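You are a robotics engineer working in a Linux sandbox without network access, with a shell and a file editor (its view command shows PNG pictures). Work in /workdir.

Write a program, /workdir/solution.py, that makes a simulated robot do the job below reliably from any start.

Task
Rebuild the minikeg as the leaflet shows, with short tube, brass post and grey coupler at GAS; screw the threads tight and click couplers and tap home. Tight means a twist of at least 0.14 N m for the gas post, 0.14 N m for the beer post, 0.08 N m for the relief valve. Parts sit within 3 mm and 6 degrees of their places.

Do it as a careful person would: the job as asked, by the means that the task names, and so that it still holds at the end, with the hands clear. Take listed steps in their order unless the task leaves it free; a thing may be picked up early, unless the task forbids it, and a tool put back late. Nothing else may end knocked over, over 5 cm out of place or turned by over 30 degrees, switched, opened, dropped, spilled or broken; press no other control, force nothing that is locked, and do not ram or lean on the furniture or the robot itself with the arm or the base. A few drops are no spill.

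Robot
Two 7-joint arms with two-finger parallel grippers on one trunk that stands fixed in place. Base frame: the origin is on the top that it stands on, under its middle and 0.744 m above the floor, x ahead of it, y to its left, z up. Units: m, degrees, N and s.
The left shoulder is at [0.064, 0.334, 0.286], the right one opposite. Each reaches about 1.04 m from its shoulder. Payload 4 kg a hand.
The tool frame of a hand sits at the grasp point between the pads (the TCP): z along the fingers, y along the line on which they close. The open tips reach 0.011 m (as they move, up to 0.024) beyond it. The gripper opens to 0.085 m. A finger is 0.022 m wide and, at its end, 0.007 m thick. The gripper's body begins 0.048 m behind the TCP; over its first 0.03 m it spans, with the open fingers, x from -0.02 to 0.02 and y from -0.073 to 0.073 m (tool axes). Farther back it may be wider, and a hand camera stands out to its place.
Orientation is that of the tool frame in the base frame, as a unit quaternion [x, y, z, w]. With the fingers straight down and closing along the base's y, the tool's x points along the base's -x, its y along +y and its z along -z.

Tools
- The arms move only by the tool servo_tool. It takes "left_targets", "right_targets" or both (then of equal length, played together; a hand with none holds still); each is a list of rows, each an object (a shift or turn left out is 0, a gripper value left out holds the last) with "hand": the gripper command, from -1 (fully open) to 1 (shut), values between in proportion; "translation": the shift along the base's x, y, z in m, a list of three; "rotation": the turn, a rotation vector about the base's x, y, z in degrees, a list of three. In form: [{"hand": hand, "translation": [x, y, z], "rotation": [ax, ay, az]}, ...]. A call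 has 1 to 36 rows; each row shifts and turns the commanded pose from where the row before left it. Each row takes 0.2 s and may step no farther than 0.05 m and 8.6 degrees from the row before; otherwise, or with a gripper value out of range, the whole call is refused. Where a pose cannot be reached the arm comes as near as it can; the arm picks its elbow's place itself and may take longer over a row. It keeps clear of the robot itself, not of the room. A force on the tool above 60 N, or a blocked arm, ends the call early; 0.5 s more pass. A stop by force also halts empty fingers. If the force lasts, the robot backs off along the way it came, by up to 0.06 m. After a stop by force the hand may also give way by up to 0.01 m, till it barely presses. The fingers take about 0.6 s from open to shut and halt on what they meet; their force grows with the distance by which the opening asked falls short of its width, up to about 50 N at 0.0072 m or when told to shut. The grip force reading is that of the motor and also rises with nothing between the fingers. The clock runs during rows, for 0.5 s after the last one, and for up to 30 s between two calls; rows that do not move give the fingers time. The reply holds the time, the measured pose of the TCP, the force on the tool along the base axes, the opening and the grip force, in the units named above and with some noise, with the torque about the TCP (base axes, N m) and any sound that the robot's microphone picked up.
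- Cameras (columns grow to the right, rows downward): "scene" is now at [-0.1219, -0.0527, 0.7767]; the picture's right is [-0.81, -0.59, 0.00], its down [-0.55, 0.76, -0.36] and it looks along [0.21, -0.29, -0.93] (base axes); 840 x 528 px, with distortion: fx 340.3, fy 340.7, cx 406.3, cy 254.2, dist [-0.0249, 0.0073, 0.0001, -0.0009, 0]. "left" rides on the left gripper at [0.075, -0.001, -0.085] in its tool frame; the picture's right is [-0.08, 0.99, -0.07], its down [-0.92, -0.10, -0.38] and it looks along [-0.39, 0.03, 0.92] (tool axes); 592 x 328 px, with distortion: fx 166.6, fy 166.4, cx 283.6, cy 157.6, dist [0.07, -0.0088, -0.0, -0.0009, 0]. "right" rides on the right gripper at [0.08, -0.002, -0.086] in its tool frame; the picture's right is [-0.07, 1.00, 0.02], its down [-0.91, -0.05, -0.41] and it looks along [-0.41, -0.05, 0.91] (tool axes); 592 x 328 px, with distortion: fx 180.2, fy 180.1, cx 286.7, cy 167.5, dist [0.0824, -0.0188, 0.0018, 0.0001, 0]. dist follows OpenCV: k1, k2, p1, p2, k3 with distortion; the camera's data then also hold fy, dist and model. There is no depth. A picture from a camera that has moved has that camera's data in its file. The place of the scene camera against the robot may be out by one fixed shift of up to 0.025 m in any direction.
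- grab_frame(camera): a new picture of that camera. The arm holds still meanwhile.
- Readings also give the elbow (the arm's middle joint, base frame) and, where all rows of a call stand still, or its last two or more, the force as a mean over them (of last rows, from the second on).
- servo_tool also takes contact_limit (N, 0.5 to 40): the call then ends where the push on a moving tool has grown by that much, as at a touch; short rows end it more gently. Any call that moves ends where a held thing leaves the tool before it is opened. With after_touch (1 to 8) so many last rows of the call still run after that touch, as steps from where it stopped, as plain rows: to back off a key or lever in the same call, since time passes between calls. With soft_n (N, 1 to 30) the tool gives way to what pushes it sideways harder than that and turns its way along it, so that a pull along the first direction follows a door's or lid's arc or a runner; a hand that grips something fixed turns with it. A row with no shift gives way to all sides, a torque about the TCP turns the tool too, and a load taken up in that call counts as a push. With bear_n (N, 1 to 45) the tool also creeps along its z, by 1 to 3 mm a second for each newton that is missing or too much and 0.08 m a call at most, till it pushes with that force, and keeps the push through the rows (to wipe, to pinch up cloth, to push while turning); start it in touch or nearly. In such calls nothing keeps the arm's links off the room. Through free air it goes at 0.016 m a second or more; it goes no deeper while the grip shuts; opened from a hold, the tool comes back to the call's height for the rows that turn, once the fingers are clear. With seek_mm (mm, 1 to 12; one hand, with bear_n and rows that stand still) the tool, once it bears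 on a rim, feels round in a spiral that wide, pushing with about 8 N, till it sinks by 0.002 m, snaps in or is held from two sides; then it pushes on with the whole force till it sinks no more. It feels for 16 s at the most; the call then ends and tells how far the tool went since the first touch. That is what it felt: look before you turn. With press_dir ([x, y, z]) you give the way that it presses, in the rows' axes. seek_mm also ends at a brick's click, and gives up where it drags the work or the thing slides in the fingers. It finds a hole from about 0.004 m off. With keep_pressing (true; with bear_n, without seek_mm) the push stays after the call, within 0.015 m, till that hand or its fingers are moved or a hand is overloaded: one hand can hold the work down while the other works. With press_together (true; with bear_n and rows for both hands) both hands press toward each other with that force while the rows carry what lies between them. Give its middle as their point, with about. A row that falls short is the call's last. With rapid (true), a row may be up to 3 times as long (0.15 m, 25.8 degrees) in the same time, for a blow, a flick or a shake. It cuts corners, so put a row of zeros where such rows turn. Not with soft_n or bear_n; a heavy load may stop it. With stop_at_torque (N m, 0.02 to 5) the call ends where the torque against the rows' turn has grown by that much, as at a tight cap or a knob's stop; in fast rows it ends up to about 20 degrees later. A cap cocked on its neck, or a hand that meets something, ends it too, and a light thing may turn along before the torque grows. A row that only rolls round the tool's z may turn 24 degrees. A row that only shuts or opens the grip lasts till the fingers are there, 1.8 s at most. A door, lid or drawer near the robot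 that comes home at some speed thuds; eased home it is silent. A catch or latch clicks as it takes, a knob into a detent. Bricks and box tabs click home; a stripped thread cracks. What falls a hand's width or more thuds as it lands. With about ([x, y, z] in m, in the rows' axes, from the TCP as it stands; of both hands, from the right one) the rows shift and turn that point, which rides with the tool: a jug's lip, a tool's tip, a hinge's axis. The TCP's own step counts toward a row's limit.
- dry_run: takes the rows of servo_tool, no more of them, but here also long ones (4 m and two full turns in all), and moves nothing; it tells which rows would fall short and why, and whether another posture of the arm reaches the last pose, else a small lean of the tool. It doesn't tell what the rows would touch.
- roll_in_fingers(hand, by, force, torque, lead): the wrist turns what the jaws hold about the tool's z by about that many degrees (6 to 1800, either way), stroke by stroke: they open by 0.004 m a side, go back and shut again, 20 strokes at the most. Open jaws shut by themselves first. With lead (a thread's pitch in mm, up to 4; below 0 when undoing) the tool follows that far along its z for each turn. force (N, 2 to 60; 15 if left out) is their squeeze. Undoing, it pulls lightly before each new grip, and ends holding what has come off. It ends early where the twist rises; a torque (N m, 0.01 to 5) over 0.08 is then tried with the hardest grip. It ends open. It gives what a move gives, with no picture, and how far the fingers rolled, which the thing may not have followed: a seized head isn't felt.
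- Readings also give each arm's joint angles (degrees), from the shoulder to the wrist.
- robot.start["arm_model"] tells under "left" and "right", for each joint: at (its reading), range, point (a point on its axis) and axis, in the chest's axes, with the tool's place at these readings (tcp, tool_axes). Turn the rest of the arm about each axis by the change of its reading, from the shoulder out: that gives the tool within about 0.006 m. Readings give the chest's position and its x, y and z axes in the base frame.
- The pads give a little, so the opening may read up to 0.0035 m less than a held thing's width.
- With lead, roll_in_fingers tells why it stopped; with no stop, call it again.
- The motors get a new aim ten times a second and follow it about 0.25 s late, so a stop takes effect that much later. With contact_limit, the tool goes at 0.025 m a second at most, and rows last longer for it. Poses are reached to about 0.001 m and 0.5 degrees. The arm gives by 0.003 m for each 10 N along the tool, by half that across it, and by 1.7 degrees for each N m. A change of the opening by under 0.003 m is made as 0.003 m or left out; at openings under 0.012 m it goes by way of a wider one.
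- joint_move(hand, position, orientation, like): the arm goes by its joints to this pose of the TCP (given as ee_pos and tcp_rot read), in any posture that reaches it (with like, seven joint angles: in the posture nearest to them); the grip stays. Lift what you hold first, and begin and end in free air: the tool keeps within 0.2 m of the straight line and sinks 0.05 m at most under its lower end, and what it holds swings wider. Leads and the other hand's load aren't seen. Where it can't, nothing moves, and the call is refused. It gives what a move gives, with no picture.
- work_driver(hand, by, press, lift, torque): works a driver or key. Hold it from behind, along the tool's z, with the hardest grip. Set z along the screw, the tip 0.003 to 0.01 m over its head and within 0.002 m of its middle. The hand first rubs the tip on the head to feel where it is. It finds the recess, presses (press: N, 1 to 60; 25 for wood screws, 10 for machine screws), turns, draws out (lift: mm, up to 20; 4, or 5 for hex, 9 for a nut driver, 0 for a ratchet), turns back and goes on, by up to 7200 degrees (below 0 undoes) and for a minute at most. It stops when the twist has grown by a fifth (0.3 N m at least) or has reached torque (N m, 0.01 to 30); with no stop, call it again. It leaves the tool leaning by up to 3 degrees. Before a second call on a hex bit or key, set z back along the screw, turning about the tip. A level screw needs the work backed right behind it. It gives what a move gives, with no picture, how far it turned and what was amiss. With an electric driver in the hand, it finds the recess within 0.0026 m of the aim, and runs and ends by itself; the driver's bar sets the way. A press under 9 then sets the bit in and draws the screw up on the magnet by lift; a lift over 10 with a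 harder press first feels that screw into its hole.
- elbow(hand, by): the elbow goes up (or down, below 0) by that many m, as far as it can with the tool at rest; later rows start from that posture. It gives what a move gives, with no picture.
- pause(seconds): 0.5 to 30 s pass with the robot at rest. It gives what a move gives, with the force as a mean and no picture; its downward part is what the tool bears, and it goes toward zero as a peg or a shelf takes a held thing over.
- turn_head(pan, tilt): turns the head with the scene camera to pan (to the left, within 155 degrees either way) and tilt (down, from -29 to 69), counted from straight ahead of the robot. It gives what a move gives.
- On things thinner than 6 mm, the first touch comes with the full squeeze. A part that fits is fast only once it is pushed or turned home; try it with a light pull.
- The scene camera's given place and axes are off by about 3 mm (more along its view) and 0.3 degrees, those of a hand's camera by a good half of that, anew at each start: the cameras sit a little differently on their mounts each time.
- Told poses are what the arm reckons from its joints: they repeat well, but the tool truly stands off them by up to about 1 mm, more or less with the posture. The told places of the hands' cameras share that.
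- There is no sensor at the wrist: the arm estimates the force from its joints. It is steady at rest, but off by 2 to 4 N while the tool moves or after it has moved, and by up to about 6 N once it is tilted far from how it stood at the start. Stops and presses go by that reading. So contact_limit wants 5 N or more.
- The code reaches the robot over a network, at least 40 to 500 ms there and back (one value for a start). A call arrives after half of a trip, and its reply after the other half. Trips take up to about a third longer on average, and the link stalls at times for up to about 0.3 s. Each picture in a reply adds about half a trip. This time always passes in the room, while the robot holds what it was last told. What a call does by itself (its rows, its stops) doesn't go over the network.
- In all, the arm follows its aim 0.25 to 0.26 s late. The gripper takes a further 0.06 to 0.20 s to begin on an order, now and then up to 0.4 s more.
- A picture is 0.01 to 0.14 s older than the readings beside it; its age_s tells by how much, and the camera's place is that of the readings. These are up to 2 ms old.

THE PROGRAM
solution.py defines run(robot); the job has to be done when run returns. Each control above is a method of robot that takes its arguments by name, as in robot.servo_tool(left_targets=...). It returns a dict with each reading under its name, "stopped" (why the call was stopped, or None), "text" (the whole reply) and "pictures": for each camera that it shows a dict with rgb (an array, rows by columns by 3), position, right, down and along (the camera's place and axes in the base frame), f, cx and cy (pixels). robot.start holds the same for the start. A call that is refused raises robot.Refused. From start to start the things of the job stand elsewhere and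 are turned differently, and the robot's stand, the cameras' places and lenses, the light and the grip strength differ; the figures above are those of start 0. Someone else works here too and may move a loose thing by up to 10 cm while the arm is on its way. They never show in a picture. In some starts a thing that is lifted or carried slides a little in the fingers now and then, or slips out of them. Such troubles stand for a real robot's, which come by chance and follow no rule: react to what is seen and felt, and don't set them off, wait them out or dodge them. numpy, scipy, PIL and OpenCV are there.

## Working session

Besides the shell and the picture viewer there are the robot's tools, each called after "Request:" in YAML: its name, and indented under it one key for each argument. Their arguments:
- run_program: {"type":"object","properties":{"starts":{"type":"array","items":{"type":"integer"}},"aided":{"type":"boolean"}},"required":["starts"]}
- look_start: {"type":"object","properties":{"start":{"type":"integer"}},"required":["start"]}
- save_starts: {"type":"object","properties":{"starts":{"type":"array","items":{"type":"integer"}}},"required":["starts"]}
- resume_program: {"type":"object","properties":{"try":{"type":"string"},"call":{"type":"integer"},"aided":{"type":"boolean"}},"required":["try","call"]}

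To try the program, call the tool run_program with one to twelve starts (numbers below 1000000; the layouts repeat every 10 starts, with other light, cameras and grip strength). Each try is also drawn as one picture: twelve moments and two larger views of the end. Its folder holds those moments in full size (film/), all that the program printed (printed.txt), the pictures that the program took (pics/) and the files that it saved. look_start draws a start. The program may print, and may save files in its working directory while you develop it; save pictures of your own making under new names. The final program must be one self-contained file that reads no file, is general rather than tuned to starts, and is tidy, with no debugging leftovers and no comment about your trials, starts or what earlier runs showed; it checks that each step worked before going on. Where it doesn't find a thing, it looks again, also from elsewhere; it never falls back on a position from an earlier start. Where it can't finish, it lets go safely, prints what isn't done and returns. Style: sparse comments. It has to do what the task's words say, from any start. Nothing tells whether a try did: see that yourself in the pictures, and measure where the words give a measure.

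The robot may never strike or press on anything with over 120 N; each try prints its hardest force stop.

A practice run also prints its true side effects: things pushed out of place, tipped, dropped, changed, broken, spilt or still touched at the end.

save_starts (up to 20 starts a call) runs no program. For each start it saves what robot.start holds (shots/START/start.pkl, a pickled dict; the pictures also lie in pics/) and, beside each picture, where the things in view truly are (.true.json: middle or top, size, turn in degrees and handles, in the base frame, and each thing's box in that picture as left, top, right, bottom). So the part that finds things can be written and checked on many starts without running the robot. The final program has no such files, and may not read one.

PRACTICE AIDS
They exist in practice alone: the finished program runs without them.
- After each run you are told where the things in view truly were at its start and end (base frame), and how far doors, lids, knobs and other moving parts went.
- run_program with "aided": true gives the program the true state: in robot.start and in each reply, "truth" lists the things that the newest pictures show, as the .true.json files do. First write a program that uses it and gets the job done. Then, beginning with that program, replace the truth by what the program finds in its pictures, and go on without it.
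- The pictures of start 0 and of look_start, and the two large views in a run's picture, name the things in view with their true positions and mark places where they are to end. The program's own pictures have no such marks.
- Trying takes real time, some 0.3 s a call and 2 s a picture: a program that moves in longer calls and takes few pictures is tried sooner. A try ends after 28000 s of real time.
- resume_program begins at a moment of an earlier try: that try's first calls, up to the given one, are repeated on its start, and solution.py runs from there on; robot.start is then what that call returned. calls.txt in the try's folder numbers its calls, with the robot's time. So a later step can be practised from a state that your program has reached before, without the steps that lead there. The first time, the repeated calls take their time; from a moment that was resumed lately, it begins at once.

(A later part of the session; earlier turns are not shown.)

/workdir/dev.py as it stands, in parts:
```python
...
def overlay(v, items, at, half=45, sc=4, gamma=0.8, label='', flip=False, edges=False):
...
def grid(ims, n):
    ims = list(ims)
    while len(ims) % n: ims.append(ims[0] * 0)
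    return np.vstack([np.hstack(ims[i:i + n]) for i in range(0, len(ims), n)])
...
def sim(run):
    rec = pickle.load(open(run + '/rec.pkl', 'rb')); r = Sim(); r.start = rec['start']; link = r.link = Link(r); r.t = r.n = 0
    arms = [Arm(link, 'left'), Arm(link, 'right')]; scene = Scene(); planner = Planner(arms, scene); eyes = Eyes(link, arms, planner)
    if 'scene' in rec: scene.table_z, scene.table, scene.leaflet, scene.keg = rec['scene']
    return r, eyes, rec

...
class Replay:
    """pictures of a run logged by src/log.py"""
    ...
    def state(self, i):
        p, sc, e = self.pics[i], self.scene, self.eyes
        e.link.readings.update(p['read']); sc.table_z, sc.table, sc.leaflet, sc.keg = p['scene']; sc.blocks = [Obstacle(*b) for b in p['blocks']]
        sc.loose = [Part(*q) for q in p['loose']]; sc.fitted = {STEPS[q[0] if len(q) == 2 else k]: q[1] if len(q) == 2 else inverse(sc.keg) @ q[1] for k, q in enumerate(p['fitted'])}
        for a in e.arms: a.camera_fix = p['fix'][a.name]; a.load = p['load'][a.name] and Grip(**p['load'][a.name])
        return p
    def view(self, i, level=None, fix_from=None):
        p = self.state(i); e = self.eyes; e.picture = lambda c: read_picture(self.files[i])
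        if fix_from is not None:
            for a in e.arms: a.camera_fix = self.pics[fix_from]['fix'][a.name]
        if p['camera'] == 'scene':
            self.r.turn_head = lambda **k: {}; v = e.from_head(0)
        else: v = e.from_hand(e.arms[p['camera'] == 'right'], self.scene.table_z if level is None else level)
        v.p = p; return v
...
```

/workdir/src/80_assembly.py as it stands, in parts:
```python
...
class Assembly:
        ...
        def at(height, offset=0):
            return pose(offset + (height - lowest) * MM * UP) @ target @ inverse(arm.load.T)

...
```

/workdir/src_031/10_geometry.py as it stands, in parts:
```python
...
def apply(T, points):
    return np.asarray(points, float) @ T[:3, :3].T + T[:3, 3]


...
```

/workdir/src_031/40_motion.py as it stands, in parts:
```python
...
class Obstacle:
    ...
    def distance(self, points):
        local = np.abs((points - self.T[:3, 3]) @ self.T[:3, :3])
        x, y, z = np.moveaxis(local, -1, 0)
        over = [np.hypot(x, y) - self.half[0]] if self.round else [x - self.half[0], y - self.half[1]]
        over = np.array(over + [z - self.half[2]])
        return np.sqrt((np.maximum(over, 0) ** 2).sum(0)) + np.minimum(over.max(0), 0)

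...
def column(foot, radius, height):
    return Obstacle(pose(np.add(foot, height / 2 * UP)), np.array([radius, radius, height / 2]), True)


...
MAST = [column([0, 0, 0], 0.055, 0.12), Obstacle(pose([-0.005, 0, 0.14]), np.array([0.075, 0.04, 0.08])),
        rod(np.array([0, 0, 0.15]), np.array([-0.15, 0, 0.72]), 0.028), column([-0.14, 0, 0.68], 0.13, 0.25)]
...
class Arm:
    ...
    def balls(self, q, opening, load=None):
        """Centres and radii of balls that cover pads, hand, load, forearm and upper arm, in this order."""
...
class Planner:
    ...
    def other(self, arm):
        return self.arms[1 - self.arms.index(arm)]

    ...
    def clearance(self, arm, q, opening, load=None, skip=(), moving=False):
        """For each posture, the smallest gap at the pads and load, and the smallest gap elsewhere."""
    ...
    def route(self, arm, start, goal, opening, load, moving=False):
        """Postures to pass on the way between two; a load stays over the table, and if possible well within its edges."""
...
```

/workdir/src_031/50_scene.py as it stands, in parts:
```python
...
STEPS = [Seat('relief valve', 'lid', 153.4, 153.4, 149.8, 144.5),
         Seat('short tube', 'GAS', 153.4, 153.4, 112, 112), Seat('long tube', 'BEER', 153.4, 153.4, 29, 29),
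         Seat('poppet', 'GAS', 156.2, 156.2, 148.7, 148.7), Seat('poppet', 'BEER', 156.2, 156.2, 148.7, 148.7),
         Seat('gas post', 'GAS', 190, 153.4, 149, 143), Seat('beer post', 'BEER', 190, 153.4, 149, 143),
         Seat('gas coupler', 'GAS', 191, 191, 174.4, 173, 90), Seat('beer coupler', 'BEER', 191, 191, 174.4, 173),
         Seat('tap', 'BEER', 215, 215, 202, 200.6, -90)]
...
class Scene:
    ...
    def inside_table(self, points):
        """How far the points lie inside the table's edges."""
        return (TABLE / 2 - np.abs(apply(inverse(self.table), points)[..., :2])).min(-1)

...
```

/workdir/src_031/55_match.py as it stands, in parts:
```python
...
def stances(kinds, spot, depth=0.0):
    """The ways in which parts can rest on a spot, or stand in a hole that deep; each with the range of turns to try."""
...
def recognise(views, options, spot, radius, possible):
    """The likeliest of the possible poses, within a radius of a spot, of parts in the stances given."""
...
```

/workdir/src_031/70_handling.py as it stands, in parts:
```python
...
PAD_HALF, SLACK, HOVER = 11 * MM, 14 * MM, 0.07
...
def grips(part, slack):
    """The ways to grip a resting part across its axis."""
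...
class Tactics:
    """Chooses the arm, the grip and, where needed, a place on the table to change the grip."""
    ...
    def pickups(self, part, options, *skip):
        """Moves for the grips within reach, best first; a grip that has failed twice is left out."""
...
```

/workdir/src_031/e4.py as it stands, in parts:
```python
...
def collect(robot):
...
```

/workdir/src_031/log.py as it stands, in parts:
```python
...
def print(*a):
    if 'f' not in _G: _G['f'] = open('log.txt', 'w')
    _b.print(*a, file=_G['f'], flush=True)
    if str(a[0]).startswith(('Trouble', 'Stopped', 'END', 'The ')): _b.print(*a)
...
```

```bash
cd /workdir; grep -B1 "examine -> short tube" data/0*_start*4/log.txt | cut -c1-170; echo; grep -v "sag\|sight_keg\|confirm t\|audit\|lower\|shows_seated" data/031_start102/log.txt | awk '/advance.*beer coupler/{p=1} p' | cut -c1-230
```

```text
data/019_start44/log.txt-  examine t=323 n=138 pic=37 [  31.8 -438.1   -4. ] 0.000 promise 1.15
data/019_start44/log.txt:    examine -> short tube [  44.4 -439.8   17.8] tilt 0 share 0.59 ev 56 true-mine [-1.4  0.8  0.2] tilt 0/0
--
data/020_start44/log.txt-  examine t=406 n=168 pic=48 [  52.7 -450.2   -3.9] 0.000 promise 1.15
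data/020_start44/log.txt:    examine -> short tube [  44.7 -439.6   17.9] tilt 0 share 0.63 ev 64 true-mine [-1.7  0.6  0.1] tilt 0/0
--
data/023_start44/log.txt-  examine t=334 n=148 pic=38 [  31.6 -437.8   -3.9] 0.000 promise 1.15
data/023_start44/log.txt:    examine -> short tube [  44.6 -439.9   17.9] tilt 0 share 0.59 ev 57 true-mine [-1.6  0.9  0.1] tilt 0/0
--
data/025_start64/log.txt-  examine t=581 n=187 pic=48 [  55.4 -448.4   -4.5] 0.000 promise 1.15
data/025_start64/log.txt:    examine -> short tube [  44.2 -438.3   17.4] tilt 0 share 0.75 ev 61 true-mine [-1.2 -0.7  0.6] tilt 0/0
--
data/025_start64/log.txt-    examine t=945 n=305 pic=67 [  28.4 -436.4   -4.5] 0.000 promise 1.15
data/025_start64/log.txt:      examine -> short tube [  43.9 -438.6   17.5] tilt 0 share 0.72 ev 70 true-mine [-0.9 -0.4  0.5] tilt 0/0
--
data/027_start84/log.txt-  examine t=358 n=167 pic=46 [  52.6 -448.4   -4.3] 0.000 promise 1.03
data/027_start84/log.txt:    examine -> short tube [  43.3 -439.1   17.5] tilt 0 share 0.64 ev 66 
--
data/029_start94/log.txt-  examine t=467 n=180 pic=46 [  50.  -453.1   -3.8] 0.000 promise 0.91
data/029_start94/log.txt:    examine -> short tube [  43.8 -439.8   18. ] tilt 0 share 0.52 ev 58 
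--
data/031_start104/log.txt-    examine t=1487 n=579 pic=137 [ 258.1 -246.6  145.8] 0.000 promise 0.80
data/031_start104/log.txt:      examine -> short tube [ 256.4 -247.4  168.1] tilt 180 share 0.38 ev 48 

advance t=1498 n=702 pic=134 beer coupler BEER
  pick t=1498 n=702 pic=134 beer coupler left slant 54 open 43 q [  3.  50.   0. 112. -37.  53. -17.]
      confirm -> moved [ 0.6 -0.4 -0. ] 
  set_down t=1517 n=713 pic=136 
      [715 joint_move] stopped (left hand): the held thing left the tool; the commanded pose is now the measured one
Trouble with the beer coupler: it has slipped out of the hand
recover t=1524 n=715 pic=136 
  set_down t=1525 n=716 pic=136 
advance t=1525 n=716 pic=136 beer coupler BEER
    busy_sites t=1532 n=722 pic=139 [308.2 186.8  -3.8] 0.16 ['beer coupler']
      busy_sites -> [1.15, 1.13, 0.3]
    examine t=1532 n=722 pic=139 [234.3 166.6  -3.8] 0.000 promise 1.15
      examine -> beer coupler [221.1 166.1  11.7] tilt 94 share 0.71 ev 196 
  pick t=1540 n=726 pic=141 beer coupler right slant 54 open 43 q [ 95.  50.   0. 110.  80.  39.  31.]
      confirm -> moved [-0.2  0.8 -0. ] 
  set_down t=1566 n=739 pic=143 
advance t=1587 n=749 pic=143 beer coupler BEER
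    examine t=1587 n=749 pic=143 [289.8 166.5  -3.8] 0.000 promise 2.00
      examine -> beer coupler [289.7 166.6  17.4] tilt 0 share 0.72 ev 254 
  pick t=1598 n=755 pic=145 beer coupler right slant 0 open 43 q [ 65.  49.   0.  84.  -0.  46. -40.]
      confirm -> moved [ 0.5 -0.3  0. ] 
      [763 servo_tool] stopped in row 4 (right hand): the held thing left the tool; the commanded pose is now the measured one
Trouble with the beer coupler: it has slipped out of the hand
recover t=1610 n=763 pic=147 
  set_down t=1611 n=764 pic=147 
advance t=1611 n=764 pic=147 beer coupler BEER
    busy_sites t=1617 n=770 pic=150 [290.3 165.8  -3.8] 0.16 ['beer coupler']
      busy_sites -> [1.15, 1.15, 0.84, 0.41]
    examine t=1617 n=770 pic=150 [273.3 229.6  -3.8] 0.000 promise 1.15
      examine -> beer coupler [265.3 238.2  11.6] tilt 94 share 0.68 ev 210 
  pick t=1622 n=774 pic=152 beer coupler right slant 114 open 43 q [  63.   50.    0.   90.  -30.   30. -108.]
      confirm -> moved [-0.   0.7 -0. ] 
  set_down t=1638 n=782 pic=154 
      [783 joint_move] stopped (right hand): the held thing left the tool; the commanded pose is now the measured one
Trouble with the beer coupler: it has slipped out of the hand
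recover t=1638 n=783 pic=154 
  set_down t=1640 n=784 pic=154 
advance t=1640 n=784 pic=154 beer coupler BEER
    busy_sites t=1650 n=792 pic=158 [265.6 237.   -3.8] 0.16 ['beer coupler']
      busy_sites -> [1.15, 1.15, 0.78, 0.66]
    examine t=1650 n=792 pic=158 [249.3 307.6  -3.8] 0.000 promise 1.15
      examine -> beer coupler [237.5 319.2  11.5] tilt 94 share 0.77 ev 232 
  pick t=1655 n=796 pic=160 beer coupler right slant 54 open 43 q [ 60.  56.   0.  91. -79.  31. -58.]
      confirm -> moved [ 0.1  0.7 -0. ] 
  set_down t=1669 n=804 pic=162 
      [805 joint_move] stopped (right hand): the held thing left the tool; the commanded pose is now the measured one
Trouble with the beer coupler: it has slipped out of the hand
recover t=1676 n=805 pic=162 
  set_down t=1677 n=806 pic=162 
advance t=1677 n=806 pic=162 beer coupler BEER
    busy_sites t=1690 n=814 pic=165 [255.5 236.5  -3.8] 0.16 ['beer coupler']
      busy_sites -> [1.15, 1.15, 0.38]
    examine t=1690 n=814 pic=165 [147.3 313.6  -3.8] 0.000 promise 1.15
      examine -> beer coupler [141.8 326.4  12. ] tilt 94 share 0.62 ev 149 
  pick t=1700 n=819 pic=167 beer coupler right slant 54 open 43 q [  71.   53.    0.  100. -104.   24.  -44.]
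Trouble with the beer coupler: no clear path
recover t=1708 n=826 pic=167 
advance t=1709 n=827 pic=167 beer coupler BEER
  pick t=1709 n=827 pic=167 beer coupler right slant 54 open 43 q [  71.   53.    0.  100. -104.   24.  -44.]
Trouble with the beer coupler: no clear path
recover t=1713 n=832 pic=167 
advance t=1714 n=833 pic=167 beer coupler BEER
  pick t=1714 n=833 pic=167 beer coupler right slant 54 open 43 q [  71.   53.    0.  100. -104.   24.  -44.]
Trouble with the beer coupler: no clear path
recover t=1721 n=840 pic=167 
advance t=1723 n=841 pic=167 beer coupler BEER
  pick t=1723 n=841 pic=167 beer coupler right slant 54 open 43 q [  71.   53.    0.  100. -104.   24.  -44.]
Trouble with the beer coupler: no clear path
recover t=1730 n=848 pic=167 
advance t=1731 n=849 pic=167 beer coupler BEER
  pick t=1731 n=849 pic=167 beer coupler right slant 54 open 43 q [  71.   53.    0.  100. -104.   24.  -44.]
Trouble with the beer coupler: no clear path
recover t=1737 n=856 pic=167 
advance t=1739 n=857 pic=167 beer coupler BEER
  pick t=1739 n=857 pic=167 beer coupler right slant 54 open 43 q [  71.   53.    0.  100. -104.   24.  -44.]
Trouble with the beer coupler: no clear path
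recover t=1742 n=862 pic=167 
advance t=1743 n=863 pic=167 beer coupler BEER
  pick t=1743 n=863 pic=167 beer coupler right slant 54 open 43 q [  71.   53.    0.  100. -104.   24.  -44.]
Trouble with the beer coupler: no clear path
recover t=1749 n=870 pic=167 
Stopped: the beer coupler could not be fitted. Not fitted: beer coupler (BEER), tap (BEER)
recover t=1750 n=871 pic=167 
END t=1760 calls 875 pics 167 cpu 165 rss 454
```

```bash
cd /workdir; cat t20.py t32.py; cat > t56.py <<'EOF'
from dev import *
R=Replay('data/031_start102'); R.state(166); e=R.eyes; sc=R.scene; P=e.planner
c=[c for c in R.rec['calls'] if c[0]==826][0]; e.link.readings.update(c[4])
for c in R.rec['calls'][818:834]: print(c[0],c[1],c[3],c[2].get('hand'),c[4].get('left_ee_pos'),c[4].get('right_ee_pos'))
V=[R.view(i) for i in (165,166)]; e.link.readings.update([c for c in R.rec['calls'] if c[0]==826][0][4])
spot=np.array([.1418,.3264,sc.table_z])
part=recognise(V,stances(['beer coupler'],spot),spot,.02,lambda p:True)[0]; sc.loose.append(part)
print(part.middle,part.T[:3,2],sc.inside_table(part.middle),[a.rest for a in e.arms],[a.base for a in e.arms])
t=Tactics(P)
for m in t.pickups(part,grips(part,SLACK)):
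    a=m.way.arm; print(a.name,round(m.grip.slant),np.degrees(m.way.hover).round(),[np.round(x*1000) for x in P.clearance(a,[m.way.hover,m.way.posture],m.grip.opening,None,[part],True)],len(P.route(a,a.joints,m.way.hover,m.grip.opening,None,True)))
print([np.degrees(a.joints).round() for a in e.arms])
EOF
python3 t56.py
```

```text
from dev import *
import time
def one(eyes, part, seat):
    sc = eyes.scene; T = Tactics(eyes.planner); line = seat.kind.replace(' ', '')[:6] + ':'
    try:
        for i in range(7):
            if m := None:
                eyes.link.readings[m.way.arm.name + '_gripper_width'] = m.grip.opening; eyes.go([m.way]); line += f' T{m.way.arm.name[0]}/{T.stroke(m.way.arm, m.way.posture, m.grip.opening, seat)}'; break
            m = T.choose(part, seat)
            if not m:
                w, sh = T.shove(part); line += f' S{w.arm.name[0]}{np.linalg.norm(sh)*100:.0f}'; part.T = sc.pushed(part, sh).T; line += 'v' * bool(part.foot < 0.1); continue
            arm = m.way.arm; eyes.link.readings[arm.name + '_gripper_width'] = m.grip.opening
            line += f' {arm.name[0]}{m.grip.slant:.0f}' + '!' * bool(m.grip.opening - m.grip.width < .01) + ''
            eyes.go([m.way]); sc.loose.remove(part); arm.load = m.grip; eyes.link.readings[arm.name + '_gripper_width'] = m.grip.width; line += '^'
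            if m.places is None:
                w = eyes.go(T.fittings(arm, m.grip, seat)); arm.load = None
                if seat.kind in TWISTS and m.grip.slant < 1: line += f'/{T.stroke(arm, w.posture, m.grip.opening, seat)}'
                if seat.home < seat.rests and m.grip.slant > 1:
                    part = Part(seat.kind, pose(seat.at(sc, seat.rests)[:3, 3]) @ spin('z', heading((w.goal @ m.grip.T)[:3, 0])), (seat.rim - seat.rests) * MM)
                    q, ok = arm.solve(raised(w.goal, HOVER)[None], w.hover[None]); arm.swing(q[0]); sc.loose.append(part); continue
                break
            w = eyes.go(T.setdowns(arm, arm.joints, m.grip, m.places)); arm.load = None; part = Part(part.kind, m.places[w.index]); sc.loose.append(part)
        else: line += ' LOOP'
    except Trouble as e:
        line += ' ' + str(e).upper()
    for a in eyes.arms: a.load = None
    if part in sc.loose: sc.loose.remove(part)
    return line
def plan(r, eyes):
    sc = eyes.scene; log = []
    for seat in STEPS:
        log.append(one(eyes, [p for p in sc.loose if p.kind == seat.kind][0], seat)); sc.fitted[seat] = inverse(sc.keg) @ seat.at(sc, seat.home)
        if seat.kind in SPOUTED:
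            holds = [from_above(SPOUT, side) @ spin('y', lean) @ pose((5 * MM - tip_reach(SPOUT_WIDTH)) * UP) for side in (0, 180) for lean in (0, 15, -15, 30, -30)]
            ways = eyes.handiest(seat.at(sc, seat.home) @ holds, 0.04, 0.06); log[-1] += ' P' + ','.join(f'{w.arm.name[0]}{w.index}' for w in ways[:3])
    return log
if __name__ == '__main__':
    for run in sets('016')[int(sys.argv[1])::2]:
        r, eyes = staged(run); t0 = time.time()
        print(run[-2:], ' | '.join(plan(r, eyes)).replace('^', ''), round(r.t), round(time.time() - t0))
from t20 import *
def topmap(sc, eyes, part, label=''):
    g=level_grid([*part.middle[:2],sc.table_z+0.008],(0.2,0.2),0.00125); im=np.full(g.shape,230,np.uint8)
    im[sc.inside_table(g)<0]=120
    for o in sc.obstacles([part])+MAST+[a.plate for a in eyes.arms]:
        im[o.distance(g+0.1*UP)<0]=(200,170,170)
    for o in sc.obstacles([part])+MAST+[a.plate for a in eyes.arms]: im[o.distance(g)<0]=(60,90,140)
    for o in part.obstacles(): im[o.distance(g)<0.001]=(0,0,255)
    im=im[::-1,::-1].copy(); cv2.putText(im,label,(3,14),0,0.45,(0,0,0),1); return im
if __name__=='__main__':
  for run,i,k in (('64',90,2),('64',279,9),('68',355,7)):
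    R=Replay('data/025_start'+run)
    while not [p for p in R.pics[i]['loose'] if p[0]==STEPS[k].kind]: i+=1
    R.state(i); part=[p for p in R.scene.loose if p.kind==STEPS[k].kind][0]; t0=time.time(); print(part.middle, one(R.eyes,part,STEPS[k]), round(time.time()-t0))Traceback (most recent call last):
  File "/workdir/t56.py", line 3, in <module>
    c=[c for c in R.rec['calls'] if c[0]==826][0]; e.link.readings.update(c[4])
      ~~~~~~~~~~~~~~~~~~~~~~~~~~~~~~~~~~~~~~~~^^^
IndexError: list index out of range
```

```bash
cd /workdir; sed -n 818,836p data/031_start102/calls.txt | cut -c1-260; sed -i 's/c\[0\]==826/c[0]==827/g' t56.py; python3 t56.py
```

```text
818 1699.5 s joint_move
819 1699.6 s grab_frame
820 1702.9 s servo_tool
821 1705.2 s joint_move
822 1706.8 s joint_move
823 1708.0 s joint_move
824 1709.3 s servo_tool
825 1711.5 s servo_tool
826 1712.8 s joint_move
827 1714.1 s servo_tool
828 1716.3 s servo_tool
829 1718.1 s joint_move
830 1719.9 s joint_move
831 1721.3 s joint_move
832 1722.6 s servo_tool
833 1724.9 s servo_tool
834 1726.6 s joint_move
835 1728.3 s joint_move
836 1729.7 s joint_move
819 grab_frame advance/search/examine None None None
820 servo_tool advance/pick None [0.2298, 0.62, 0.3601] [0.1463, 0.3174, 0.1141]
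821 joint_move advance/pick right [0.2298, 0.6199, 0.3601] [0.2162, 0.2711, 0.193]
823 joint_move advance/pick right [0.2297, 0.62, 0.3601] [0.179, 0.3002, 0.1483]
825 joint_move advance/pick right [0.2297, 0.62, 0.3601] [0.1619, 0.3083, 0.1222]
827 servo_tool recover None [0.2298, 0.62, 0.3601] [0.1626, 0.3079, 0.1728]
828 servo_tool advance/pick None [0.2298, 0.62, 0.3601] [0.1625, 0.3081, 0.1726]
831 joint_move advance/pick right [0.2298, 0.62, 0.3601] [0.1573, 0.3125, 0.1551]
833 servo_tool recover None [0.2298, 0.62, 0.3601] [0.1568, 0.3117, 0.2047]
834 servo_tool advance/pick None [0.2298, 0.62, 0.3601] [0.1568, 0.3119, 0.2043]
835 joint_move advance/pick right [0.2299, 0.6199, 0.3601] [0.2644, 0.2819, 0.3019]
837 joint_move advance/pick right [0.2297, 0.62, 0.3601] [0.195, 0.3269, 0.2106]
839 joint_move advance/pick right [0.2297, 0.62, 0.3601] [0.1674, 0.328, 0.1552]
841 servo_tool recover None [0.2298, 0.62, 0.3601] [0.1682, 0.3281, 0.2059]
842 servo_tool advance/pick None [0.2298, 0.62, 0.3601] [0.1682, 0.3281, 0.2055]
843 joint_move advance/pick right [0.2299, 0.6199, 0.3601] [0.2749, 0.324, 0.1902]
[0.14 0.33 0.01] [ 0.33 -0.94 -0.07] 0.061111513580340504 [array([0.23, 0.62, 0.36]), array([ 0.23, -0.62,  0.36])] [array([0.06, 0.33, 0.  ]), array([ 0.06, -0.33,  0.  ])]
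right 54 [ 71.  45.   0.  99. -84.  24. -65.] [array([3., 3.]), array([5., 5.])] 2
right 54 [ 36.  66. -65.  98.  87.  26. -29.] [array([3., 3.]), array([5., 5.])] 3
[array([-54.,   3.,   6.,  94.,  -0.,  83., -90.]), array([ 71.,  37.,   3.,  97., -66.,  30., -85.])]
```

```bash
cd /workdir; cat > t57.py <<'EOF'
from dev import *
import gc
for run in sorted(glob.glob('data/02[5-9]_*')+glob.glob('data/03*')):
    if not os.path.exists(run+'/rec.pkl'): continue
    try: r,e,rec=sim(run)
    except Exception as x: continue
    out=[]
    for a in e.arms:
        C=[c for c in rec['calls'] if a.name+'_joint angles' in c[4] and (c[2].get('hand')==a.name or a.name+'_targets' in c[2])]
        if not C: continue
        for name,O in (('own',[column(a.base,0.05,0.33)]),('oth',[column(e.planner.other(a).base,0.05,0.33)]),('mast',MAST)):
            best=(9,)
            for c in C:
                cen,rad=a.balls(np.radians(c[4][a.name+'_joint angles']),c[4][a.name+'_gripper_width']); n=len(rad)-(12 if name=='own' else 2)
                g=np.min([o.distance(cen[0,:n])-rad[:n] for o in O],0)
                if g.min()<best[0]: best=(g.min(),g.argmin(),c[0],c[1][:5])
            if best[0]<.03: out.append(f'{a.name[0]} {name} {best[0]*1000:.0f} b{best[1]} n{best[2]} {best[3]}')
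    if out: print(run[5:],' | '.join(out),flush=True)
    del r,e,rec; gc.collect()
EOF
python3 t57.py
```

```text
025_start61 l oth 24 b23 n67 joint | l mast 17 b18 n1202 joint | r own 16 b8 n196 servo | r oth 13 b19 n787 joint | r mast 7 b35 n1016 joint
025_start64 l oth 29 b19 n85 joint | l mast 10 b18 n141 joint | r own 17 b18 n272 joint | r mast 29 b31 n302 joint
025_start65 l oth 23 b23 n691 servo | l mast 10 b32 n106 joint | r oth 7 b31 n637 servo | r mast 23 b22 n64 joint
025_start67 r own 28 b16 n1014 servo | r mast 24 b22 n105 joint
025_start68 l oth 9 b15 n988 joint | l mast 13 b37 n368 joint | r mast 17 b1 n1002 joint
026_start70 l oth 27 b23 n64 joint | l mast 12 b35 n63 joint | r own 22 b22 n470 joint | r mast 12 b33 n555 joint
026_start72 l oth 14 b16 n996 joint | l mast 11 b23 n117 joint | r mast 3 b22 n925 servo
026_start73 l oth 18 b22 n133 joint | l mast 15 b14 n987 joint | r oth 18 b31 n829 servo | r mast 9 b23 n164 joint
026_start76 l oth 26 b23 n533 servo | l mast 28 b32 n984 servo
026_start79 l oth 16 b26 n763 joint | l mast 9 b24 n365 joint | r own 22 b16 n405 joint | r oth 24 b23 n546 joint | r mast 8 b1 n669 joint
027_start80 l oth 11 b19 n238 joint | r own 20 b19 n221 joint | r mast 10 b17 n110 joint
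027_start81 l oth 26 b19 n76 joint | l mast 20 b23 n479 joint | r own 16 b1 n156 servo | r mast 8 b34 n308 joint
027_start82 l mast 16 b23 n110 joint | r mast 4 b22 n691 servo
027_start83 l oth 20 b22 n130 joint | l mast 16 b14 n532 joint | r oth 13 b24 n217 joint | r mast 22 b37 n166 joint
027_start84 l mast 11 b33 n59 joint | r own 19 b18 n250 joint
028_start85 l mast 25 b22 n106 joint | r own 24 b19 n78 joint | r mast 20 b35 n73 joint
028_start86 l mast 21 b34 n104 joint
028_start87 l mast 14 b19 n489 joint | r own 25 b22 n346 joint | r oth 18 b16 n398 joint | r mast 9 b22 n157 joint
028_start88 r mast 23 b17 n83 joint
028_start89 r own 28 b26 n70 joint | r mast 28 b14 n87 joint
029_start90 l oth 25 b19 n18 joint | l mast 9 b22 n62 joint | r own 21 b22 n116 joint | r mast 24 b16 n124 joint
029_start91 l oth 17 b32 n480 servo | l mast 22 b33 n81 joint | r own 17 b1 n152 servo
029_start92 r mast 2 b22 n692 servo
029_start93 l oth 15 b22 n129 joint | l mast 20 b1 n155 joint | r own 25 b8 n769 servo | r oth 6 b26 n442 joint | r mast 3 b1 n170 joint
029_start94 l mast 17 b35 n83 joint | r own 18 b18 n288 servo | r oth 28 b31 n618 servo
029_start95 l oth 12 b23 n451 servo | r own 25 b16 n90 joint | r oth 26 b24 n81 joint | r mast 21 b31 n75 joint
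030_start100 l oth 27 b23 n63 joint | l mast 10 b36 n85 joint | r mast 21 b17 n174 joint
030_start101 l oth -7 b32 n530 servo | r own 17 b1 n156 servo | r mast 20 b21 n61 joint
030_start96 r mast 29 b23 n95 joint
030_start97 l oth 28 b26 n70 joint | l mast 25 b34 n60 joint | r own 28 b16 n737 servo | r mast 26 b24 n117 joint
030_start98 l mast 21 b37 n115 joint | r mast 22 b14 n98 joint
030_start99 r own 27 b26 n102 joint | r mast 22 b22 n119 joint
031_start102 r own 29 b15 n79 joint | r oth 4 b17 n820 servo | r mast 12 b23 n119 joint
031_start103 l oth 17 b26 n129 joint | l mast 11 b22 n142 joint | r oth 7 b26 n436 joint | r mast 17 b17 n575 joint
031_start104 l oth 23 b23 n522 joint | l mast 15 b14 n366 joint | r own 22 b5 n282 joint | r mast 12 b33 n335 joint
031_start105 l oth 12 b23 n467 servo | l mast 10 b32 n101 joint | r mast 13 b34 n88 joint
031_start106 r mast 20 b14 n84 joint
031_start107 l mast 22 b33 n83 joint | r own 28 b16 n727 servo | r mast 20 b26 n59 joint
```

```bash
cd /workdir; grep -h -i "would meet\|fell short\|falls short\|itself" data/0[23]*/log.txt | cut -c1-330 | sed 's/[0-9.]\+/N/g' | sort | uniq -c | sort -rn | head; grep -c -i "would meet" data/0[23]*/log.txt | grep -v ":0"
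```

```text
      1       [N servo_tool] left hand out of reach, approached as far as the arm can: row N (row N: the arm would meet the other arm; short by N m and N degrees)
data/030_start101/log.txt:1
```

```bash
cd /workdir; grep -v "confirm t\|audit" data/031_start103/log.txt | awk '/advance.*poppet BEER/{p=1} /advance.*gas post/{p=0} p' | cut -c1-200
```

```text
advance t=958 n=421 pic=91 poppet BEER
  pick t=958 n=421 pic=91 poppet right slant 70 open 26 q [91. 52.  0. 85. 28. 46. 73.]
Trouble with the poppet: no clear path
recover t=969 n=425 pic=91 
      sight_keg True [-0.1 -0.3 -0. ] [0.  0.  0.1] 0.67 547
    shows_seated -> long tube BEER True
      sight_keg True [ 0.3  0.1 -0. ] [ 0.   0.  -0.1] 0.67 502
    shows_seated -> poppet GAS True
advance t=981 n=431 pic=93 poppet BEER
  pick t=981 n=431 pic=93 poppet right slant 70 open 26 q [91. 52.  0. 85. 28. 46. 73.]
      confirm -> moved [-0.1  1.1 -0. ] 
      sag -> 2.1
  fit t=1003 n=442 pic=95 
      sag -> -1.6
      sight_keg True [-0.8 -0.7 -0. ] [0.  0.  0.3] 0.69 289
        lower False foot [ 57.7  -0.1 149.7] F [0.3 4.8 0.8] n 456
        lower False foot [ 57.7  -0.1 149.7] F [0.3 4.8 0.8] n 456
      sight_keg True [-0.3 -0.1 -0. ] [ 0.   0.  -0.1] 0.63 244
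        shows_seated -> poppet GAS True
        shows_seated -> poppet BEER True
    fit -> 
advance t=1262 n=547 pic=109 poppet BEER
      touch -> -inf seen 189.2
    examine t=1275 n=560 pic=109 [219.8 -76.8 141.5] 0.000 promise 1.14
      examine -> poppet [ 220.8 -108.3  149.6] tilt 90 share 0.48 ev 67 
    busy_sites t=1307 n=578 pic=117 [ 206.6 -133.3   -0.5] 0.16 []
      busy_sites -> [0.78, 0.72, 0.66]
      sight_keg True [-0.4  0.7 -0. ] [0. 0. 0.] 0.70 610
advance t=1326 n=585 pic=118 poppet BEER
    examine t=1326 n=585 pic=118 [ 268.7 -144.4  141.5] 0.000 promise 2.00
      examine -> poppet [ 256.  -131.6  147.5] tilt 90 share 0.62 ev 63 
  pick t=1332 n=589 pic=120 poppet right slant 70 open 26 q [ 68.   5.   0. 136.  32.  39.  77.]
      confirm -> moved [-2.5  0.5 -0. ] 
Trouble with the poppet: the fingers did not close on it
recover t=1348 n=596 pic=121 
      sight_keg True [ 1.1 -0.3  0. ] [0. 0. 0.] 0.62 565
    shows_seated -> long tube BEER True
advance t=1352 n=599 pic=122 poppet BEER
    examine t=1352 n=599 pic=122 [ 253.5 -131.1  141.5] 0.000 promise 2.00
      examine -> poppet [ 257.  -133.9  147.4] tilt 90 share 0.51 ev 64 
  pick t=1362 n=606 pic=125 poppet right slant 70 open 26 q [ 68.   7.   0. 134.  31.  42.  69.]
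      confirm -> moved [-1.6 -2.3  0. ] 
Trouble with the poppet: the fingers did not close on it
recover t=1376 n=613 pic=126 
      sight_keg True [-0.1 -0.   0. ] [0. 0. 0.] 0.61 569
    shows_seated -> long tube BEER True
advance t=1379 n=616 pic=127 poppet BEER
    examine t=1379 n=616 pic=127 [ 255.4 -136.2  141.5] 0.000 promise 2.00
      examine -> poppet [ 258.1 -144.4  147.7] tilt 90 share 0.53 ev 37 
  pick t=1384 n=620 pic=129 poppet right slant 70 open 19 q [ 67.   8.   0. 132.  29.  45.  63.]
      confirm -> moved [-1.8  0.7 -0. ] 
Trouble with the poppet: the fingers did not close on it
recover t=1396 n=627 pic=130 
      sight_keg True [-0.1  0.   0. ] [ 0.  0. -0.] 0.61 567
    shows_seated -> long tube BEER True
advance t=1399 n=630 pic=131 poppet BEER
    examine t=1399 n=630 pic=131 [ 256.3 -143.7  141.5] 0.000 promise 2.00
      examine -> poppet [ 263.2 -139.3  147.6] tilt 90 share 0.52 ev 41 
  pick t=1404 n=634 pic=133 poppet right slant 70 open 19 q [ 67.   7.   0. 133.  30.  43.  68.]
      confirm -> moved [0.1 2.8 0. ] 
Trouble with the poppet: the fingers did not close on it
recover t=1416 n=641 pic=134 
      sight_keg True [ 0.1 -0.2  0. ] [ 0.  0. -0.] 0.62 567
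    shows_seated -> long tube BEER True
advance t=1419 n=644 pic=135 poppet BEER
    examine t=1419 n=644 pic=135 [ 263.3 -136.5  141.5] 0.000 promise 2.00
      examine -> poppet [ 266.1 -139.   147.6] tilt 90 share 0.52 ev 37 
  pick t=1424 n=648 pic=137 poppet left slant 60 open 13 q [ 84.  26.   0. 109.  45.  38.  83.]
      confirm -> moved [-0.8  0.5 -0. ] 
      sag -> -3.7
  fit t=1451 n=661 pic=139 
      sag -> -3.0
      sight_keg False [0. 0. 0.] [0. 0. 0.] 0.85 50
    follow_keg t=1460 n=667 pic=141 
      follow_keg -> [219.8 -76.9  -0.5] -103.0 
      sag -> -3.7
      sight_keg False [0. 0. 0.] [0. 0. 0.] 0.76 50
        lower True foot [ 58.5   0.2 156.8] F [-0.8 -1.6  4.6] n 682
        lower True foot [ 59.4   0.2 156.8] F [ 0.7 -1.8  3.4] n 688
        lower True foot [ 58.7  -0.8 156.8] F [ 1.5 -1.3  4.1] n 694
        lower True foot [ 57.9   1.  156.7] F [ 0.2 -1.3  5.1] n 700
        lower True foot [ 57.5  -0.3 156.9] F [ 0.2 -2.1  4. ] n 706
        lower True foot [ 59.6  -0.7 157.1] F [-0.5 -2.2  3.9] n 712
        lower True foot [ 58.9   1.2 156.8] F [ 0.  -1.6  4.8] n 718
        lower True foot [ 57.3  -1.1 156.7] F [ 1.5 -2.9  4.8] n 724
        lower True foot [ 56.6   0.9 156.7] F [-0.4 -1.3  6.1] n 730
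        lower True foot [ 60.3   0.5 156.9] F [-1.  -1.   5.5] n 736
        lower True foot [ 58.8  -2.6 156.8] F [ 0.2 -2.6  6.1] n 742
        lower True foot [ 57.7   2.2 156.8] F [ 0.7 -0.7  5.3] n 748
        lower True foot [ 56.1  -0.4 150.6] F [ 2.  -1.3  5. ] n 757
        lower True foot [ 56.2  -0.4 150.5] F [ 1.9 -1.3  5.2] n 759
      sight_keg False [0. 0. 0.] [0. 0. 0.] 0.63 2
        shows_seated -> poppet BEER False
      sight_keg True [-0.1  0.3  0. ] [ 0.   0.  -0.1] 0.58 712
        shows_seated -> poppet BEER True
    fit -> 
advance t=1559 n=765 pic=146 beer post BEER
  pick t=1559 n=765 pic=146 beer post left slant 80 open 44 q [ 90.  45.   0.  97. -16.  40. 107.]
      confirm -> moved [ 0.1 -0.5  0. ] 
      sag -> 0.0
  set_down t=1574 n=774 pic=148 
advance t=1590 n=785 pic=148 beer post BEER
    examine t=1590 n=785 pic=148 [ 338.  -227.8   -0.5] 0.000 promise 2.00
      examine -> beer post [ 337.9 -227.5   13.5] tilt 90 share 0.66 ev 225 
  pick t=1606 n=794 pic=150 beer post right slant 50 open 44 q [22. 54.  0. 96.  2. 70.  1.]
      confirm -> moved [ 0.3  0.4 -0. ] 
      sag -> -3.7
  set_down t=1620 n=802 pic=152 
advance t=1639 n=812 pic=152 beer post BEER
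    examine t=1639 n=812 pic=152 [ 337.6 -228.2   -0.5] 0.000 promise 2.00
      examine -> beer post [ 335.9 -227.    23.5] tilt 0 share 0.56 ev 153 
  pick t=1652 n=818 pic=154 beer post left slant 0 open 40 q [64. 58.  0. 65.  0. 57. -3.]
      confirm -> moved [ 1.2 -0.  -0. ] 
      sag -> 0.2
  fit t=1679 n=831 pic=156 
      sag -> 0.8
      sight_keg True [ 0.4  0.1 -0. ] [ 0.  0. -0.] 0.62 311
        lower False foot [ 57.6  -0.1 148.8] F [-1.9 -0.2  1.2] n 842
        lower True foot [ 57.6  -0.  148.8] F [-1.6 -0.1  1.9] n 844
    screw t=1693 n=844 pic=158 
      [845 roll_in_fingers] fingers rolled: 120.0 | sum 120.0 q7 99 open 39.2 at [ 207.6 -133.2  177.6] F [ 1.  -0.1  1.4]
      [867 roll_in_fingers] fingers rolled: 87.0 | stopped: the twist at the wrist rose to the torque asked for | sum 1407.0 q7 37 open 39.2 at [ 207.3 -132.5  172.2] F [ 0.7 -0.2 -0.3]
      sight_keg True [ 0.  -0.7 -0. ] [0. 0. 0.] 0.60 433
    fit -> 
advance t=1842 n=870 pic=159 gas coupler GAS
  pick t=1842 n=870 pic=159 gas coupler right slant 103 open 47 q [ 83.  51. -30.  92.  46.  45.  91.]
      confirm -> moved [ 0.1 -0.5 -0. ] 
      sag -> 0.3
  set_down t=1875 n=884 pic=161 
advance t=1893 n=895 pic=161 gas coupler GAS
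    examine t=1893 n=895 pic=161 [330.4 222.8  -0.5] 0.000 promise 2.00
      examine -> gas coupler [330.3 221.6  15.2] tilt 93 share 0.70 ev 282 
  pick t=1898 n=899 pic=163 gas coupler left slant 53 open 47 q [ 42.  50.   0. 106.  21.  61.  13.]
      confirm -> moved [ 0.7  0.2 -0. ] 
      sag -> -1.0
  set_down t=1930 n=913 pic=165 
advance t=1953 n=926 pic=165 gas coupler GAS
    examine t=1953 n=926 pic=165 [319.8 371.5  -0.5] 0.000 promise 2.00
      examine -> gas coupler [318.4 367.7  20.6] tilt 0 share 0.64 ev 273 
  pick t=1963 n=931 pic=167 gas coupler left slant 0 open 43 q [-52.  50. -65. 139.  75.  46.  71.]
      confirm -> moved [-0.  -0.2 -0. ] 
      sag -> 0.1
  fit t=1981 n=940 pic=169 
      sag -> -0.3
      sight_keg True [-0.7  0.3  0. ] [ 0.  0. -0.] 0.59 568
        lower False foot [-58.3   0.1 182. ] F [ 0.  -0.2  1.9] n 955
        lower True foot [-58.1   0.4 175. ] F [ 0.4 -2.3  2.4] n 961
    press t=2006 n=961 pic=171 z 212.3
      [969 servo_tool] heard: snap
        pressed give 11.2 z 211.0 F [-2.7  3.9 24.8]
      sight_keg True [0.3 0.1 0. ] [0. 0. 0.] 0.60 670
    align t=2019 n=974 pic=172 
      sight_keg True [0.4 0.1 0. ] [0.  0.  0.1] 0.59 612
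    fit -> 
advance t=2029 n=982 pic=173 beer coupler BEER
  pick t=2029 n=982 pic=173 beer coupler left slant 54 open 43 q [ 65.  72.   0.  46. -34.  86. -49.]
      confirm -> moved [ 0.5  0.3 -0. ] 
      sag -> 0.2
  set_down t=2044 n=991 pic=175 
advance t=2065 n=1001 pic=175 beer coupler BEER
    examine t=2065 n=1001 pic=175 [ 318.2 -305.    -0.5] 0.000 promise 2.00
      examine -> beer coupler [ 319.  -305.    20.7] tilt 0 share 0.71 ev 262 
  pick t=2074 n=1007 pic=177 beer coupler left slant 0 open 43 q [68. 67.  0. 41.  0. 71. 85.]
      confirm -> moved [0.1 0.3 0. ] 
      sag -> 0.8
  fit t=2087 n=1015 pic=179 
      sag -> 0.3
      sight_keg True [ 0.2 -0.4 -0. ] [ 0.   0.  -0.1] 0.64 322
        lower False foot [ 57.8   0.3 181.9] F [0.4 0.3 1.6] n 1028
        lower True foot [ 57.7   0.2 174.6] F [-0.7  0.6  2.5] n 1034
    press t=2106 n=1034 pic=181 z 211.9
      [1047 servo_tool] heard: snap
        pressed give 17.5 z 209.6 F [-3.4  7.6 31.9]
      sight_keg True [-0.  -0.3 -0. ] [ 0.   0.  -0.1] 0.63 622
    fit -> 
advance t=2123 n=1052 pic=182 tap BEER
  pick t=2123 n=1052 pic=182 tap right slant 0 open 34 q [-72.  39. -65. 140.  63.  40. -14.]
      confirm -> moved [0.4 0.1 0. ] 
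      sag -> 0.6
  fit t=2148 n=1064 pic=184 
      sag -> 0.5
      sight_keg True [-0.1  0.4 -0. ] [0.  0.  0.2] 0.69 581
        lower False foot [ 57.7  -0.3 205.9] F [-3.5 -1.1  0.3] n 1079
        lower True foot [ 57.7  -0.1 202.1] F [-3.3  0.   0.9] n 1083
    press t=2169 n=1083 pic=186 z 245.9
      [1089 servo_tool] heard: snap
        pressed give 8.2 z 244.7 F [-5.8 -5.4 22.7]
      sight_keg True [ 0.2  0.5 -0. ] [0.  0.  0.2] 0.68 614
    align t=2180 n=1094 pic=187 
      sight_keg True [ 0.2 -0.2  0. ] [ 0.   0.  -0.1] 0.68 630
    fit -> 
END t=2200 calls 1106 pics 188 cpu 200 rss 461
```

```bash
cd /workdir; grep -v "confirm t\|audit" data/031_start103/log.txt | awk '/advance.*gas post/{p=1} /advance t=1262/{p=0} p' | cut -c1-200; cat calls.py; grep -l "is missing from" data/*/log.txt
```

```text
advance t=1022 n=459 pic=98 gas post GAS
  pick t=1022 n=459 pic=98 gas post right slant 30 open 22 q [ 57.  64.   0.  93. -50.  74. 159.]
      confirm -> moved [-0.7 -0.7  0. ] 
      sag -> -0.1
  set_down t=1039 n=468 pic=100 
advance t=1057 n=478 pic=100 gas post GAS
    examine t=1057 n=478 pic=100 [314.7  96.3  -0.5] 0.000 promise 2.00
      examine -> gas post [314.9  95.8  23.9] tilt 0 share 0.66 ev 199 
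  pick t=1062 n=482 pic=102 gas post right slant 0 open 40 q [59. 45.  0. 96. -0. 39. 90.]
      confirm -> moved [-0.4 -0.2  0. ] 
      sag -> 0.4
  fit t=1077 n=491 pic=104 
      sag -> 1.0
      sight_keg True [ 1.1  0.2 -0. ] [ 0.   0.  -0.3] 0.61 493
        lower False foot [-58.8  -0.2 149.7] F [-2.8  1.6  1.6] n 502
        lower True foot [-58.8  -0.2 149.7] F [-2.8  1.9  1.4] n 504
    screw t=1091 n=504 pic=106 
      [505 roll_in_fingers] fingers rolled: 120.0 | sum 120.0 q7 1 open 39.2 at [232.9 -20.8 177.7] F [-1.5  0.1 -0.8]
      [527 roll_in_fingers] fingers rolled: 87.0 | stopped: the twist at the wrist rose to the torque asked for | sum 1407.0 q7 49 open 39.2 at [232.9 -18.6 172.3] F [-0.9 -1.1 -0.5]
      sight_keg True [ 0.  1. -0.] [ 0.  0. -0.] 0.69 419
        shows_seated -> poppet BEER False
      sight_keg True [ 0.3 -0.  -0. ] [0.  0.  0.1] 0.55 420
        shows_seated -> poppet BEER False
      sight_keg True [-0.  -0.4 -0. ] [ 0.   0.  -0.1] 0.62 496
        shows_seated -> poppet BEER False
        touch -> -inf seen 189.2
The poppet is missing from the BEER port
    fit -> 
import pickle, sys, numpy as np
np.set_printoptions(precision=1, suppress=True, linewidth=220)
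rec = pickle.load(open(f'data/{sys.argv[1]}/rec.pkl', 'rb'))
for n, c, a, tag, r in rec['calls']:
    if any(int(s.split('-')[0]) <= n <= int(s.split('-')[-1]) for s in sys.argv[2:]):
        h = a.get('hand') or a.get('camera') or ('left' if 'left_targets' in a else 'right'); rows = a.get(h + '_targets', [])
        if h + '_ee_pos' not in r: print(n, c); continue
        sh = sum((np.array(w.get('translation', [0, 0, 0.])) for w in rows), np.zeros(3)) * 1000
        print(n, c[:5], h[0], len(rows), sh, {k: v for k, v in a.items() if k in ('contact_limit', 'bear_n', 'by')} or '', 'hand' if rows and 'hand' in rows[0] else '', 't', r['clock'], np.array(r[h + '_ee_pos']) * 1000, 'F', np.array(r[h + '_ft_force']), 'Tq', np.array(r[h + '_ft_torque']) * 100, 'w %.1f' % (r[h + '_gripper_width'] * 1000), r.get('heard') or '', (r['stopped'] or '')[:50])
data/025_start64/log.txt
data/026_start79/log.txt
data/031_start103/log.txt
```

```bash
cd /workdir; python3 calls.py 031_start103 454-459 492-531 | cut -c1-170; cat > t58.py <<'EOF'
from dev import *
R=Replay('data/031_start103'); ims=[]
for i in (97,100,101,102,105,106,107,108,109,110):
    v=R.view(i,.15); sc=R.scene; T=STEPS[4].at(sc,STEPS[4].home)
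    ims.append(overlay(v,[],apply(T,[0,0,.01]),half=40,label=f"{i} {v.p['tag'][-20:]}"))
cv2.imwrite('v/a.png',grid(ims,5))
EOF
python3 t58.py
```

```text
454 servo r 1 [ 0.  0. -2.]   t 1018.3 [ 224.2 -142.9  178.8] F [-0.4  3.4  0.7] Tq [-20. -25.  54.] w 11.5  
455 servo r 1 [ 0.  0. -2.]   t 1019.1 [ 224.3 -143.3  176.6] F [-0.4  4.6  0.7] Tq [-29. -20.  64.] w 11.5  
456 servo r 1 [ 0.   0.  -0.8]   t 1020.0 [ 224.1 -143.3  175.7] F [0.3 4.8 0.8] Tq [-37. -21.  70.] w 11.5  
457 servo r 1 [0. 0. 0.]  hand t 1021.0 [ 224.1 -143.3  175.7] F [0.3 4.8 0.8] Tq [-36. -21.  72.] w 26.2  
458 servo r 4 [ 0.  0. 70.]   t 1022.5 [ 224.5 -143.7  246.5] F [-0.3  3.6 -0.7] Tq [-31.   0.  44.] w 26.2  
459 grab_frame
492 joint r 0 [0. 0. 0.]   t 1078.8 [272.5  37.2 225.9] F [-1.7  0.1 -2. ] Tq [-14. -22.   4.] w 25.9  
493 joint r 0 [0. 0. 0.]   t 1080.4 [231.  -21.  249.2] F [ 0.4 -0.4 -2.6] Tq [ 8. -1. 11.] w 25.9  
494 grab_frame
495 grab_frame
496 servo r 2 [  1.5   0.1 -20. ]   t 1082.2 [232.9 -21.6 229.4] F [-2.  -0.4 -1.5] Tq [ -5. -28.  17.] w 25.9  
497 servo r 8 [  0.    0.  -42.1] {'contact_limit': 10}  t 1084.6 [232.4 -21.2 187.2] F [ 0.   0.7 -2.1] Tq [-13.   4.  24.] w 25.9  
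498 servo r 1 [ 0.  0. -2.]   t 1085.4 [232.4 -21.1 184.8] F [-0.9 -0.4 -2. ] Tq [ 3. -4. 29.] w 25.9  
499 servo r 1 [ 0.  0. -2.]   t 1086.3 [232.4 -20.9 182.5] F [-0.1 -0.8 -0.9] Tq [12.  9. 26.] w 25.9  
500 servo r 1 [ 0.  0. -2.]   t 1087.1 [232.5 -20.7 181. ] F [-0.4 -1.  -1. ] Tq [15.  2. 25.] w 25.9  
501 servo r 1 [ 0.  0. -2.]   t 1088.0 [232.8 -20.1 179.2] F [-2.5  2.5 -0.8] Tq [-22. -44.  12.] w 25.9  
502 servo r 1 [ 0.   0.  -0.9]   t 1088.9 [232.8 -20.1 179.2] F [-2.8  1.6  1.6] Tq [  2. -38.   8.] w 25.9  
503 servo r 1 [ 0.  0. -2.]   t 1089.7 [232.8 -20.1 179.2] F [-3.5  0.5  6.3] Tq [ -2. -35.   7.] w 25.9  
504 servo r 2 [0.  0.  2.4]   t 1090.8 [232.8 -20.1 179.2] F [-2.8  1.9  1.4] Tq [ -1. -38.  11.] w 25.9  
505 roll_ r 0 [0. 0. 0.] {'by': 120}  t 1098.5 [232.9 -20.8 177.7] F [-1.5  0.1 -0.8] Tq [-10. -27.  -9.] w 39.2  
506 servo r 15 [-0.2 -0.2  0.7]   t 1102.1 [233.  -20.8 177.3] F [-1.2 -0.2 -0.9] Tq [ -1. -21.   0.] w 39.2  
507 roll_ r 0 [0. 0. 0.] {'by': 120}  t 1110.3 [232.8 -20.  177. ] F [-1.   0.  -0.4] Tq [-8. -6.  5.] w 39.2  
508 servo r 16 [-0.1 -1.   0.9]   t 1114.2 [232.4 -21.1 178.8] F [-2.   0.8 -0.9] Tq [-33. -22.  10.] w 39.2  
509 roll_ r 0 [0. 0. 0.] {'by': 120}  t 1122.4 [233.7 -19.3 178.3] F [-0.5 -0.1 -0.4] Tq [ -6. -12.   8.] w 39.2  
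510 servo r 16 [-1.  -1.7 -0.9]   t 1126.3 [231.9 -20.3 176.8] F [-0.5 -0.3  0.3] Tq [-13. -14.   7.] w 39.2  
511 roll_ r 0 [0. 0. 0.] {'by': 120}  t 1134.5 [233.9 -18.5 176.3] F [-1.9  0.  -0.1] Tq [-16. -30.  -3.] w 39.2  
512 servo r 16 [-1.2 -2.5  0.6]   t 1138.4 [232.2 -22.  175.9] F [-2.  -1.3 -0.5] Tq [ 12. -24.  20.] w 39.2  
513 roll_ r 0 [0. 0. 0.] {'by': 120}  t 1146.6 [233.7 -19.  175.6] F [-2.2 -0.6 -0.9] Tq [ -3. -27.  15.] w 39.2  
514 servo r 16 [-1.  -2.   0.8]   t 1150.4 [232.1 -20.5 175.7] F [-0.6  0.9 -1.3] Tq [ 2. -9.  0.] w 39.2  
515 roll_ r 0 [0. 0. 0.] {'by': 120}  t 1158.6 [232.9 -18.3 174.8] F [-1.1 -1.4 -0.1] Tq [  9. -14.  11.] w 39.2  
516 servo r 16 [-0.2 -2.7  1.1]   t 1162.5 [233.4 -21.4 176.9] F [-3.3 -0.2 -1.2] Tq [ -8. -48.   5.] w 39.2  
517 roll_ r 0 [0. 0. 0.] {'by': 120}  t 1170.6 [233.2 -19.6 176.3] F [-0.8 -1.4 -1.4] Tq [ 16. -28.   5.] w 39.2  
518 servo r 16 [-0.5 -1.4 -0.9]   t 1174.5 [232.8 -21.4 174.2] F [-1.2  0.2  0. ] Tq [-25. -24.   7.] w 39.2  
519 roll_ r 0 [0. 0. 0.] {'by': 120}  t 1182.4 [233.3 -19.  173.9] F [-1.5 -1.   0.1] Tq [  5. -17.   7.] w 39.2  
520 servo r 15 [-0.6 -2.   1. ]   t 1186.0 [233.5 -20.8 175.5] F [-1.3 -1.2 -1. ] Tq [  0. -26.  22.] w 39.2  
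521 roll_ r 0 [0. 0. 0.] {'by': 120}  t 1194.5 [232.9 -19.9 175.1] F [-2.4 -0.9 -0.6] Tq [  9. -39.  12.] w 39.2  
522 servo r 16 [-0.2 -1.1 -0.7]   t 1198.4 [232.7 -21.  175.3] F [-2.5  1.2  0.4] Tq [-28. -41.   6.] w 39.2  
523 roll_ r 0 [0. 0. 0.] {'by': 120}  t 1206.6 [233.8 -18.5 174.8] F [-1.2 -1.3 -1.1] Tq [  0. -20.  -1.] w 39.2  
524 servo r 15 [-1.1 -2.5 -0.9]   t 1210.2 [232.3 -21.8 173.9] F [-0.7 -0.6 -1.6] Tq [  7. -13.   4.] w 39.2  
525 roll_ r 0 [0. 0. 0.] {'by': 120}  t 1218.4 [233.5 -18.6 173.3] F [-3.1 -1.6 -0.3] Tq [  6. -53.   8.] w 39.2  
526 servo r 16 [-0.8 -2.4  0.6]   t 1222.3 [232.5 -20.2 172.9] F [-2.  -0.9  0.2] Tq [ 11. -25.  16.] w 39.2  
527 roll_ r 0 [0. 0. 0.] {'by': 120}  t 1238.1 [232.9 -18.6 172.3] F [-0.9 -1.1 -0.5] Tq [  6. -31.  -5.] w 39.2  the twist at the wrist rose to the torque asked fo
528 servo r 1 [0. 0. 0.]  hand t 1238.9 [232.9 -18.6 172.4] F [-0.9 -1.1 -0.5] Tq [  4. -29.  -3.] w 39.2  
529 servo r 4 [ 0.  0. 70.]   t 1240.4 [232.6 -19.  242.8] F [-0.6 -1.1 -2.8] Tq [  5. -24. -11.] w 39.2  
530 grab_frame
531 joint r 0 [0. 0. 0.]   t 1243.5 [ 204.6 -145.7  266.9] F [-1.   1.  -1.4] Tq [-30. -20.   8.] w 39.2  
```

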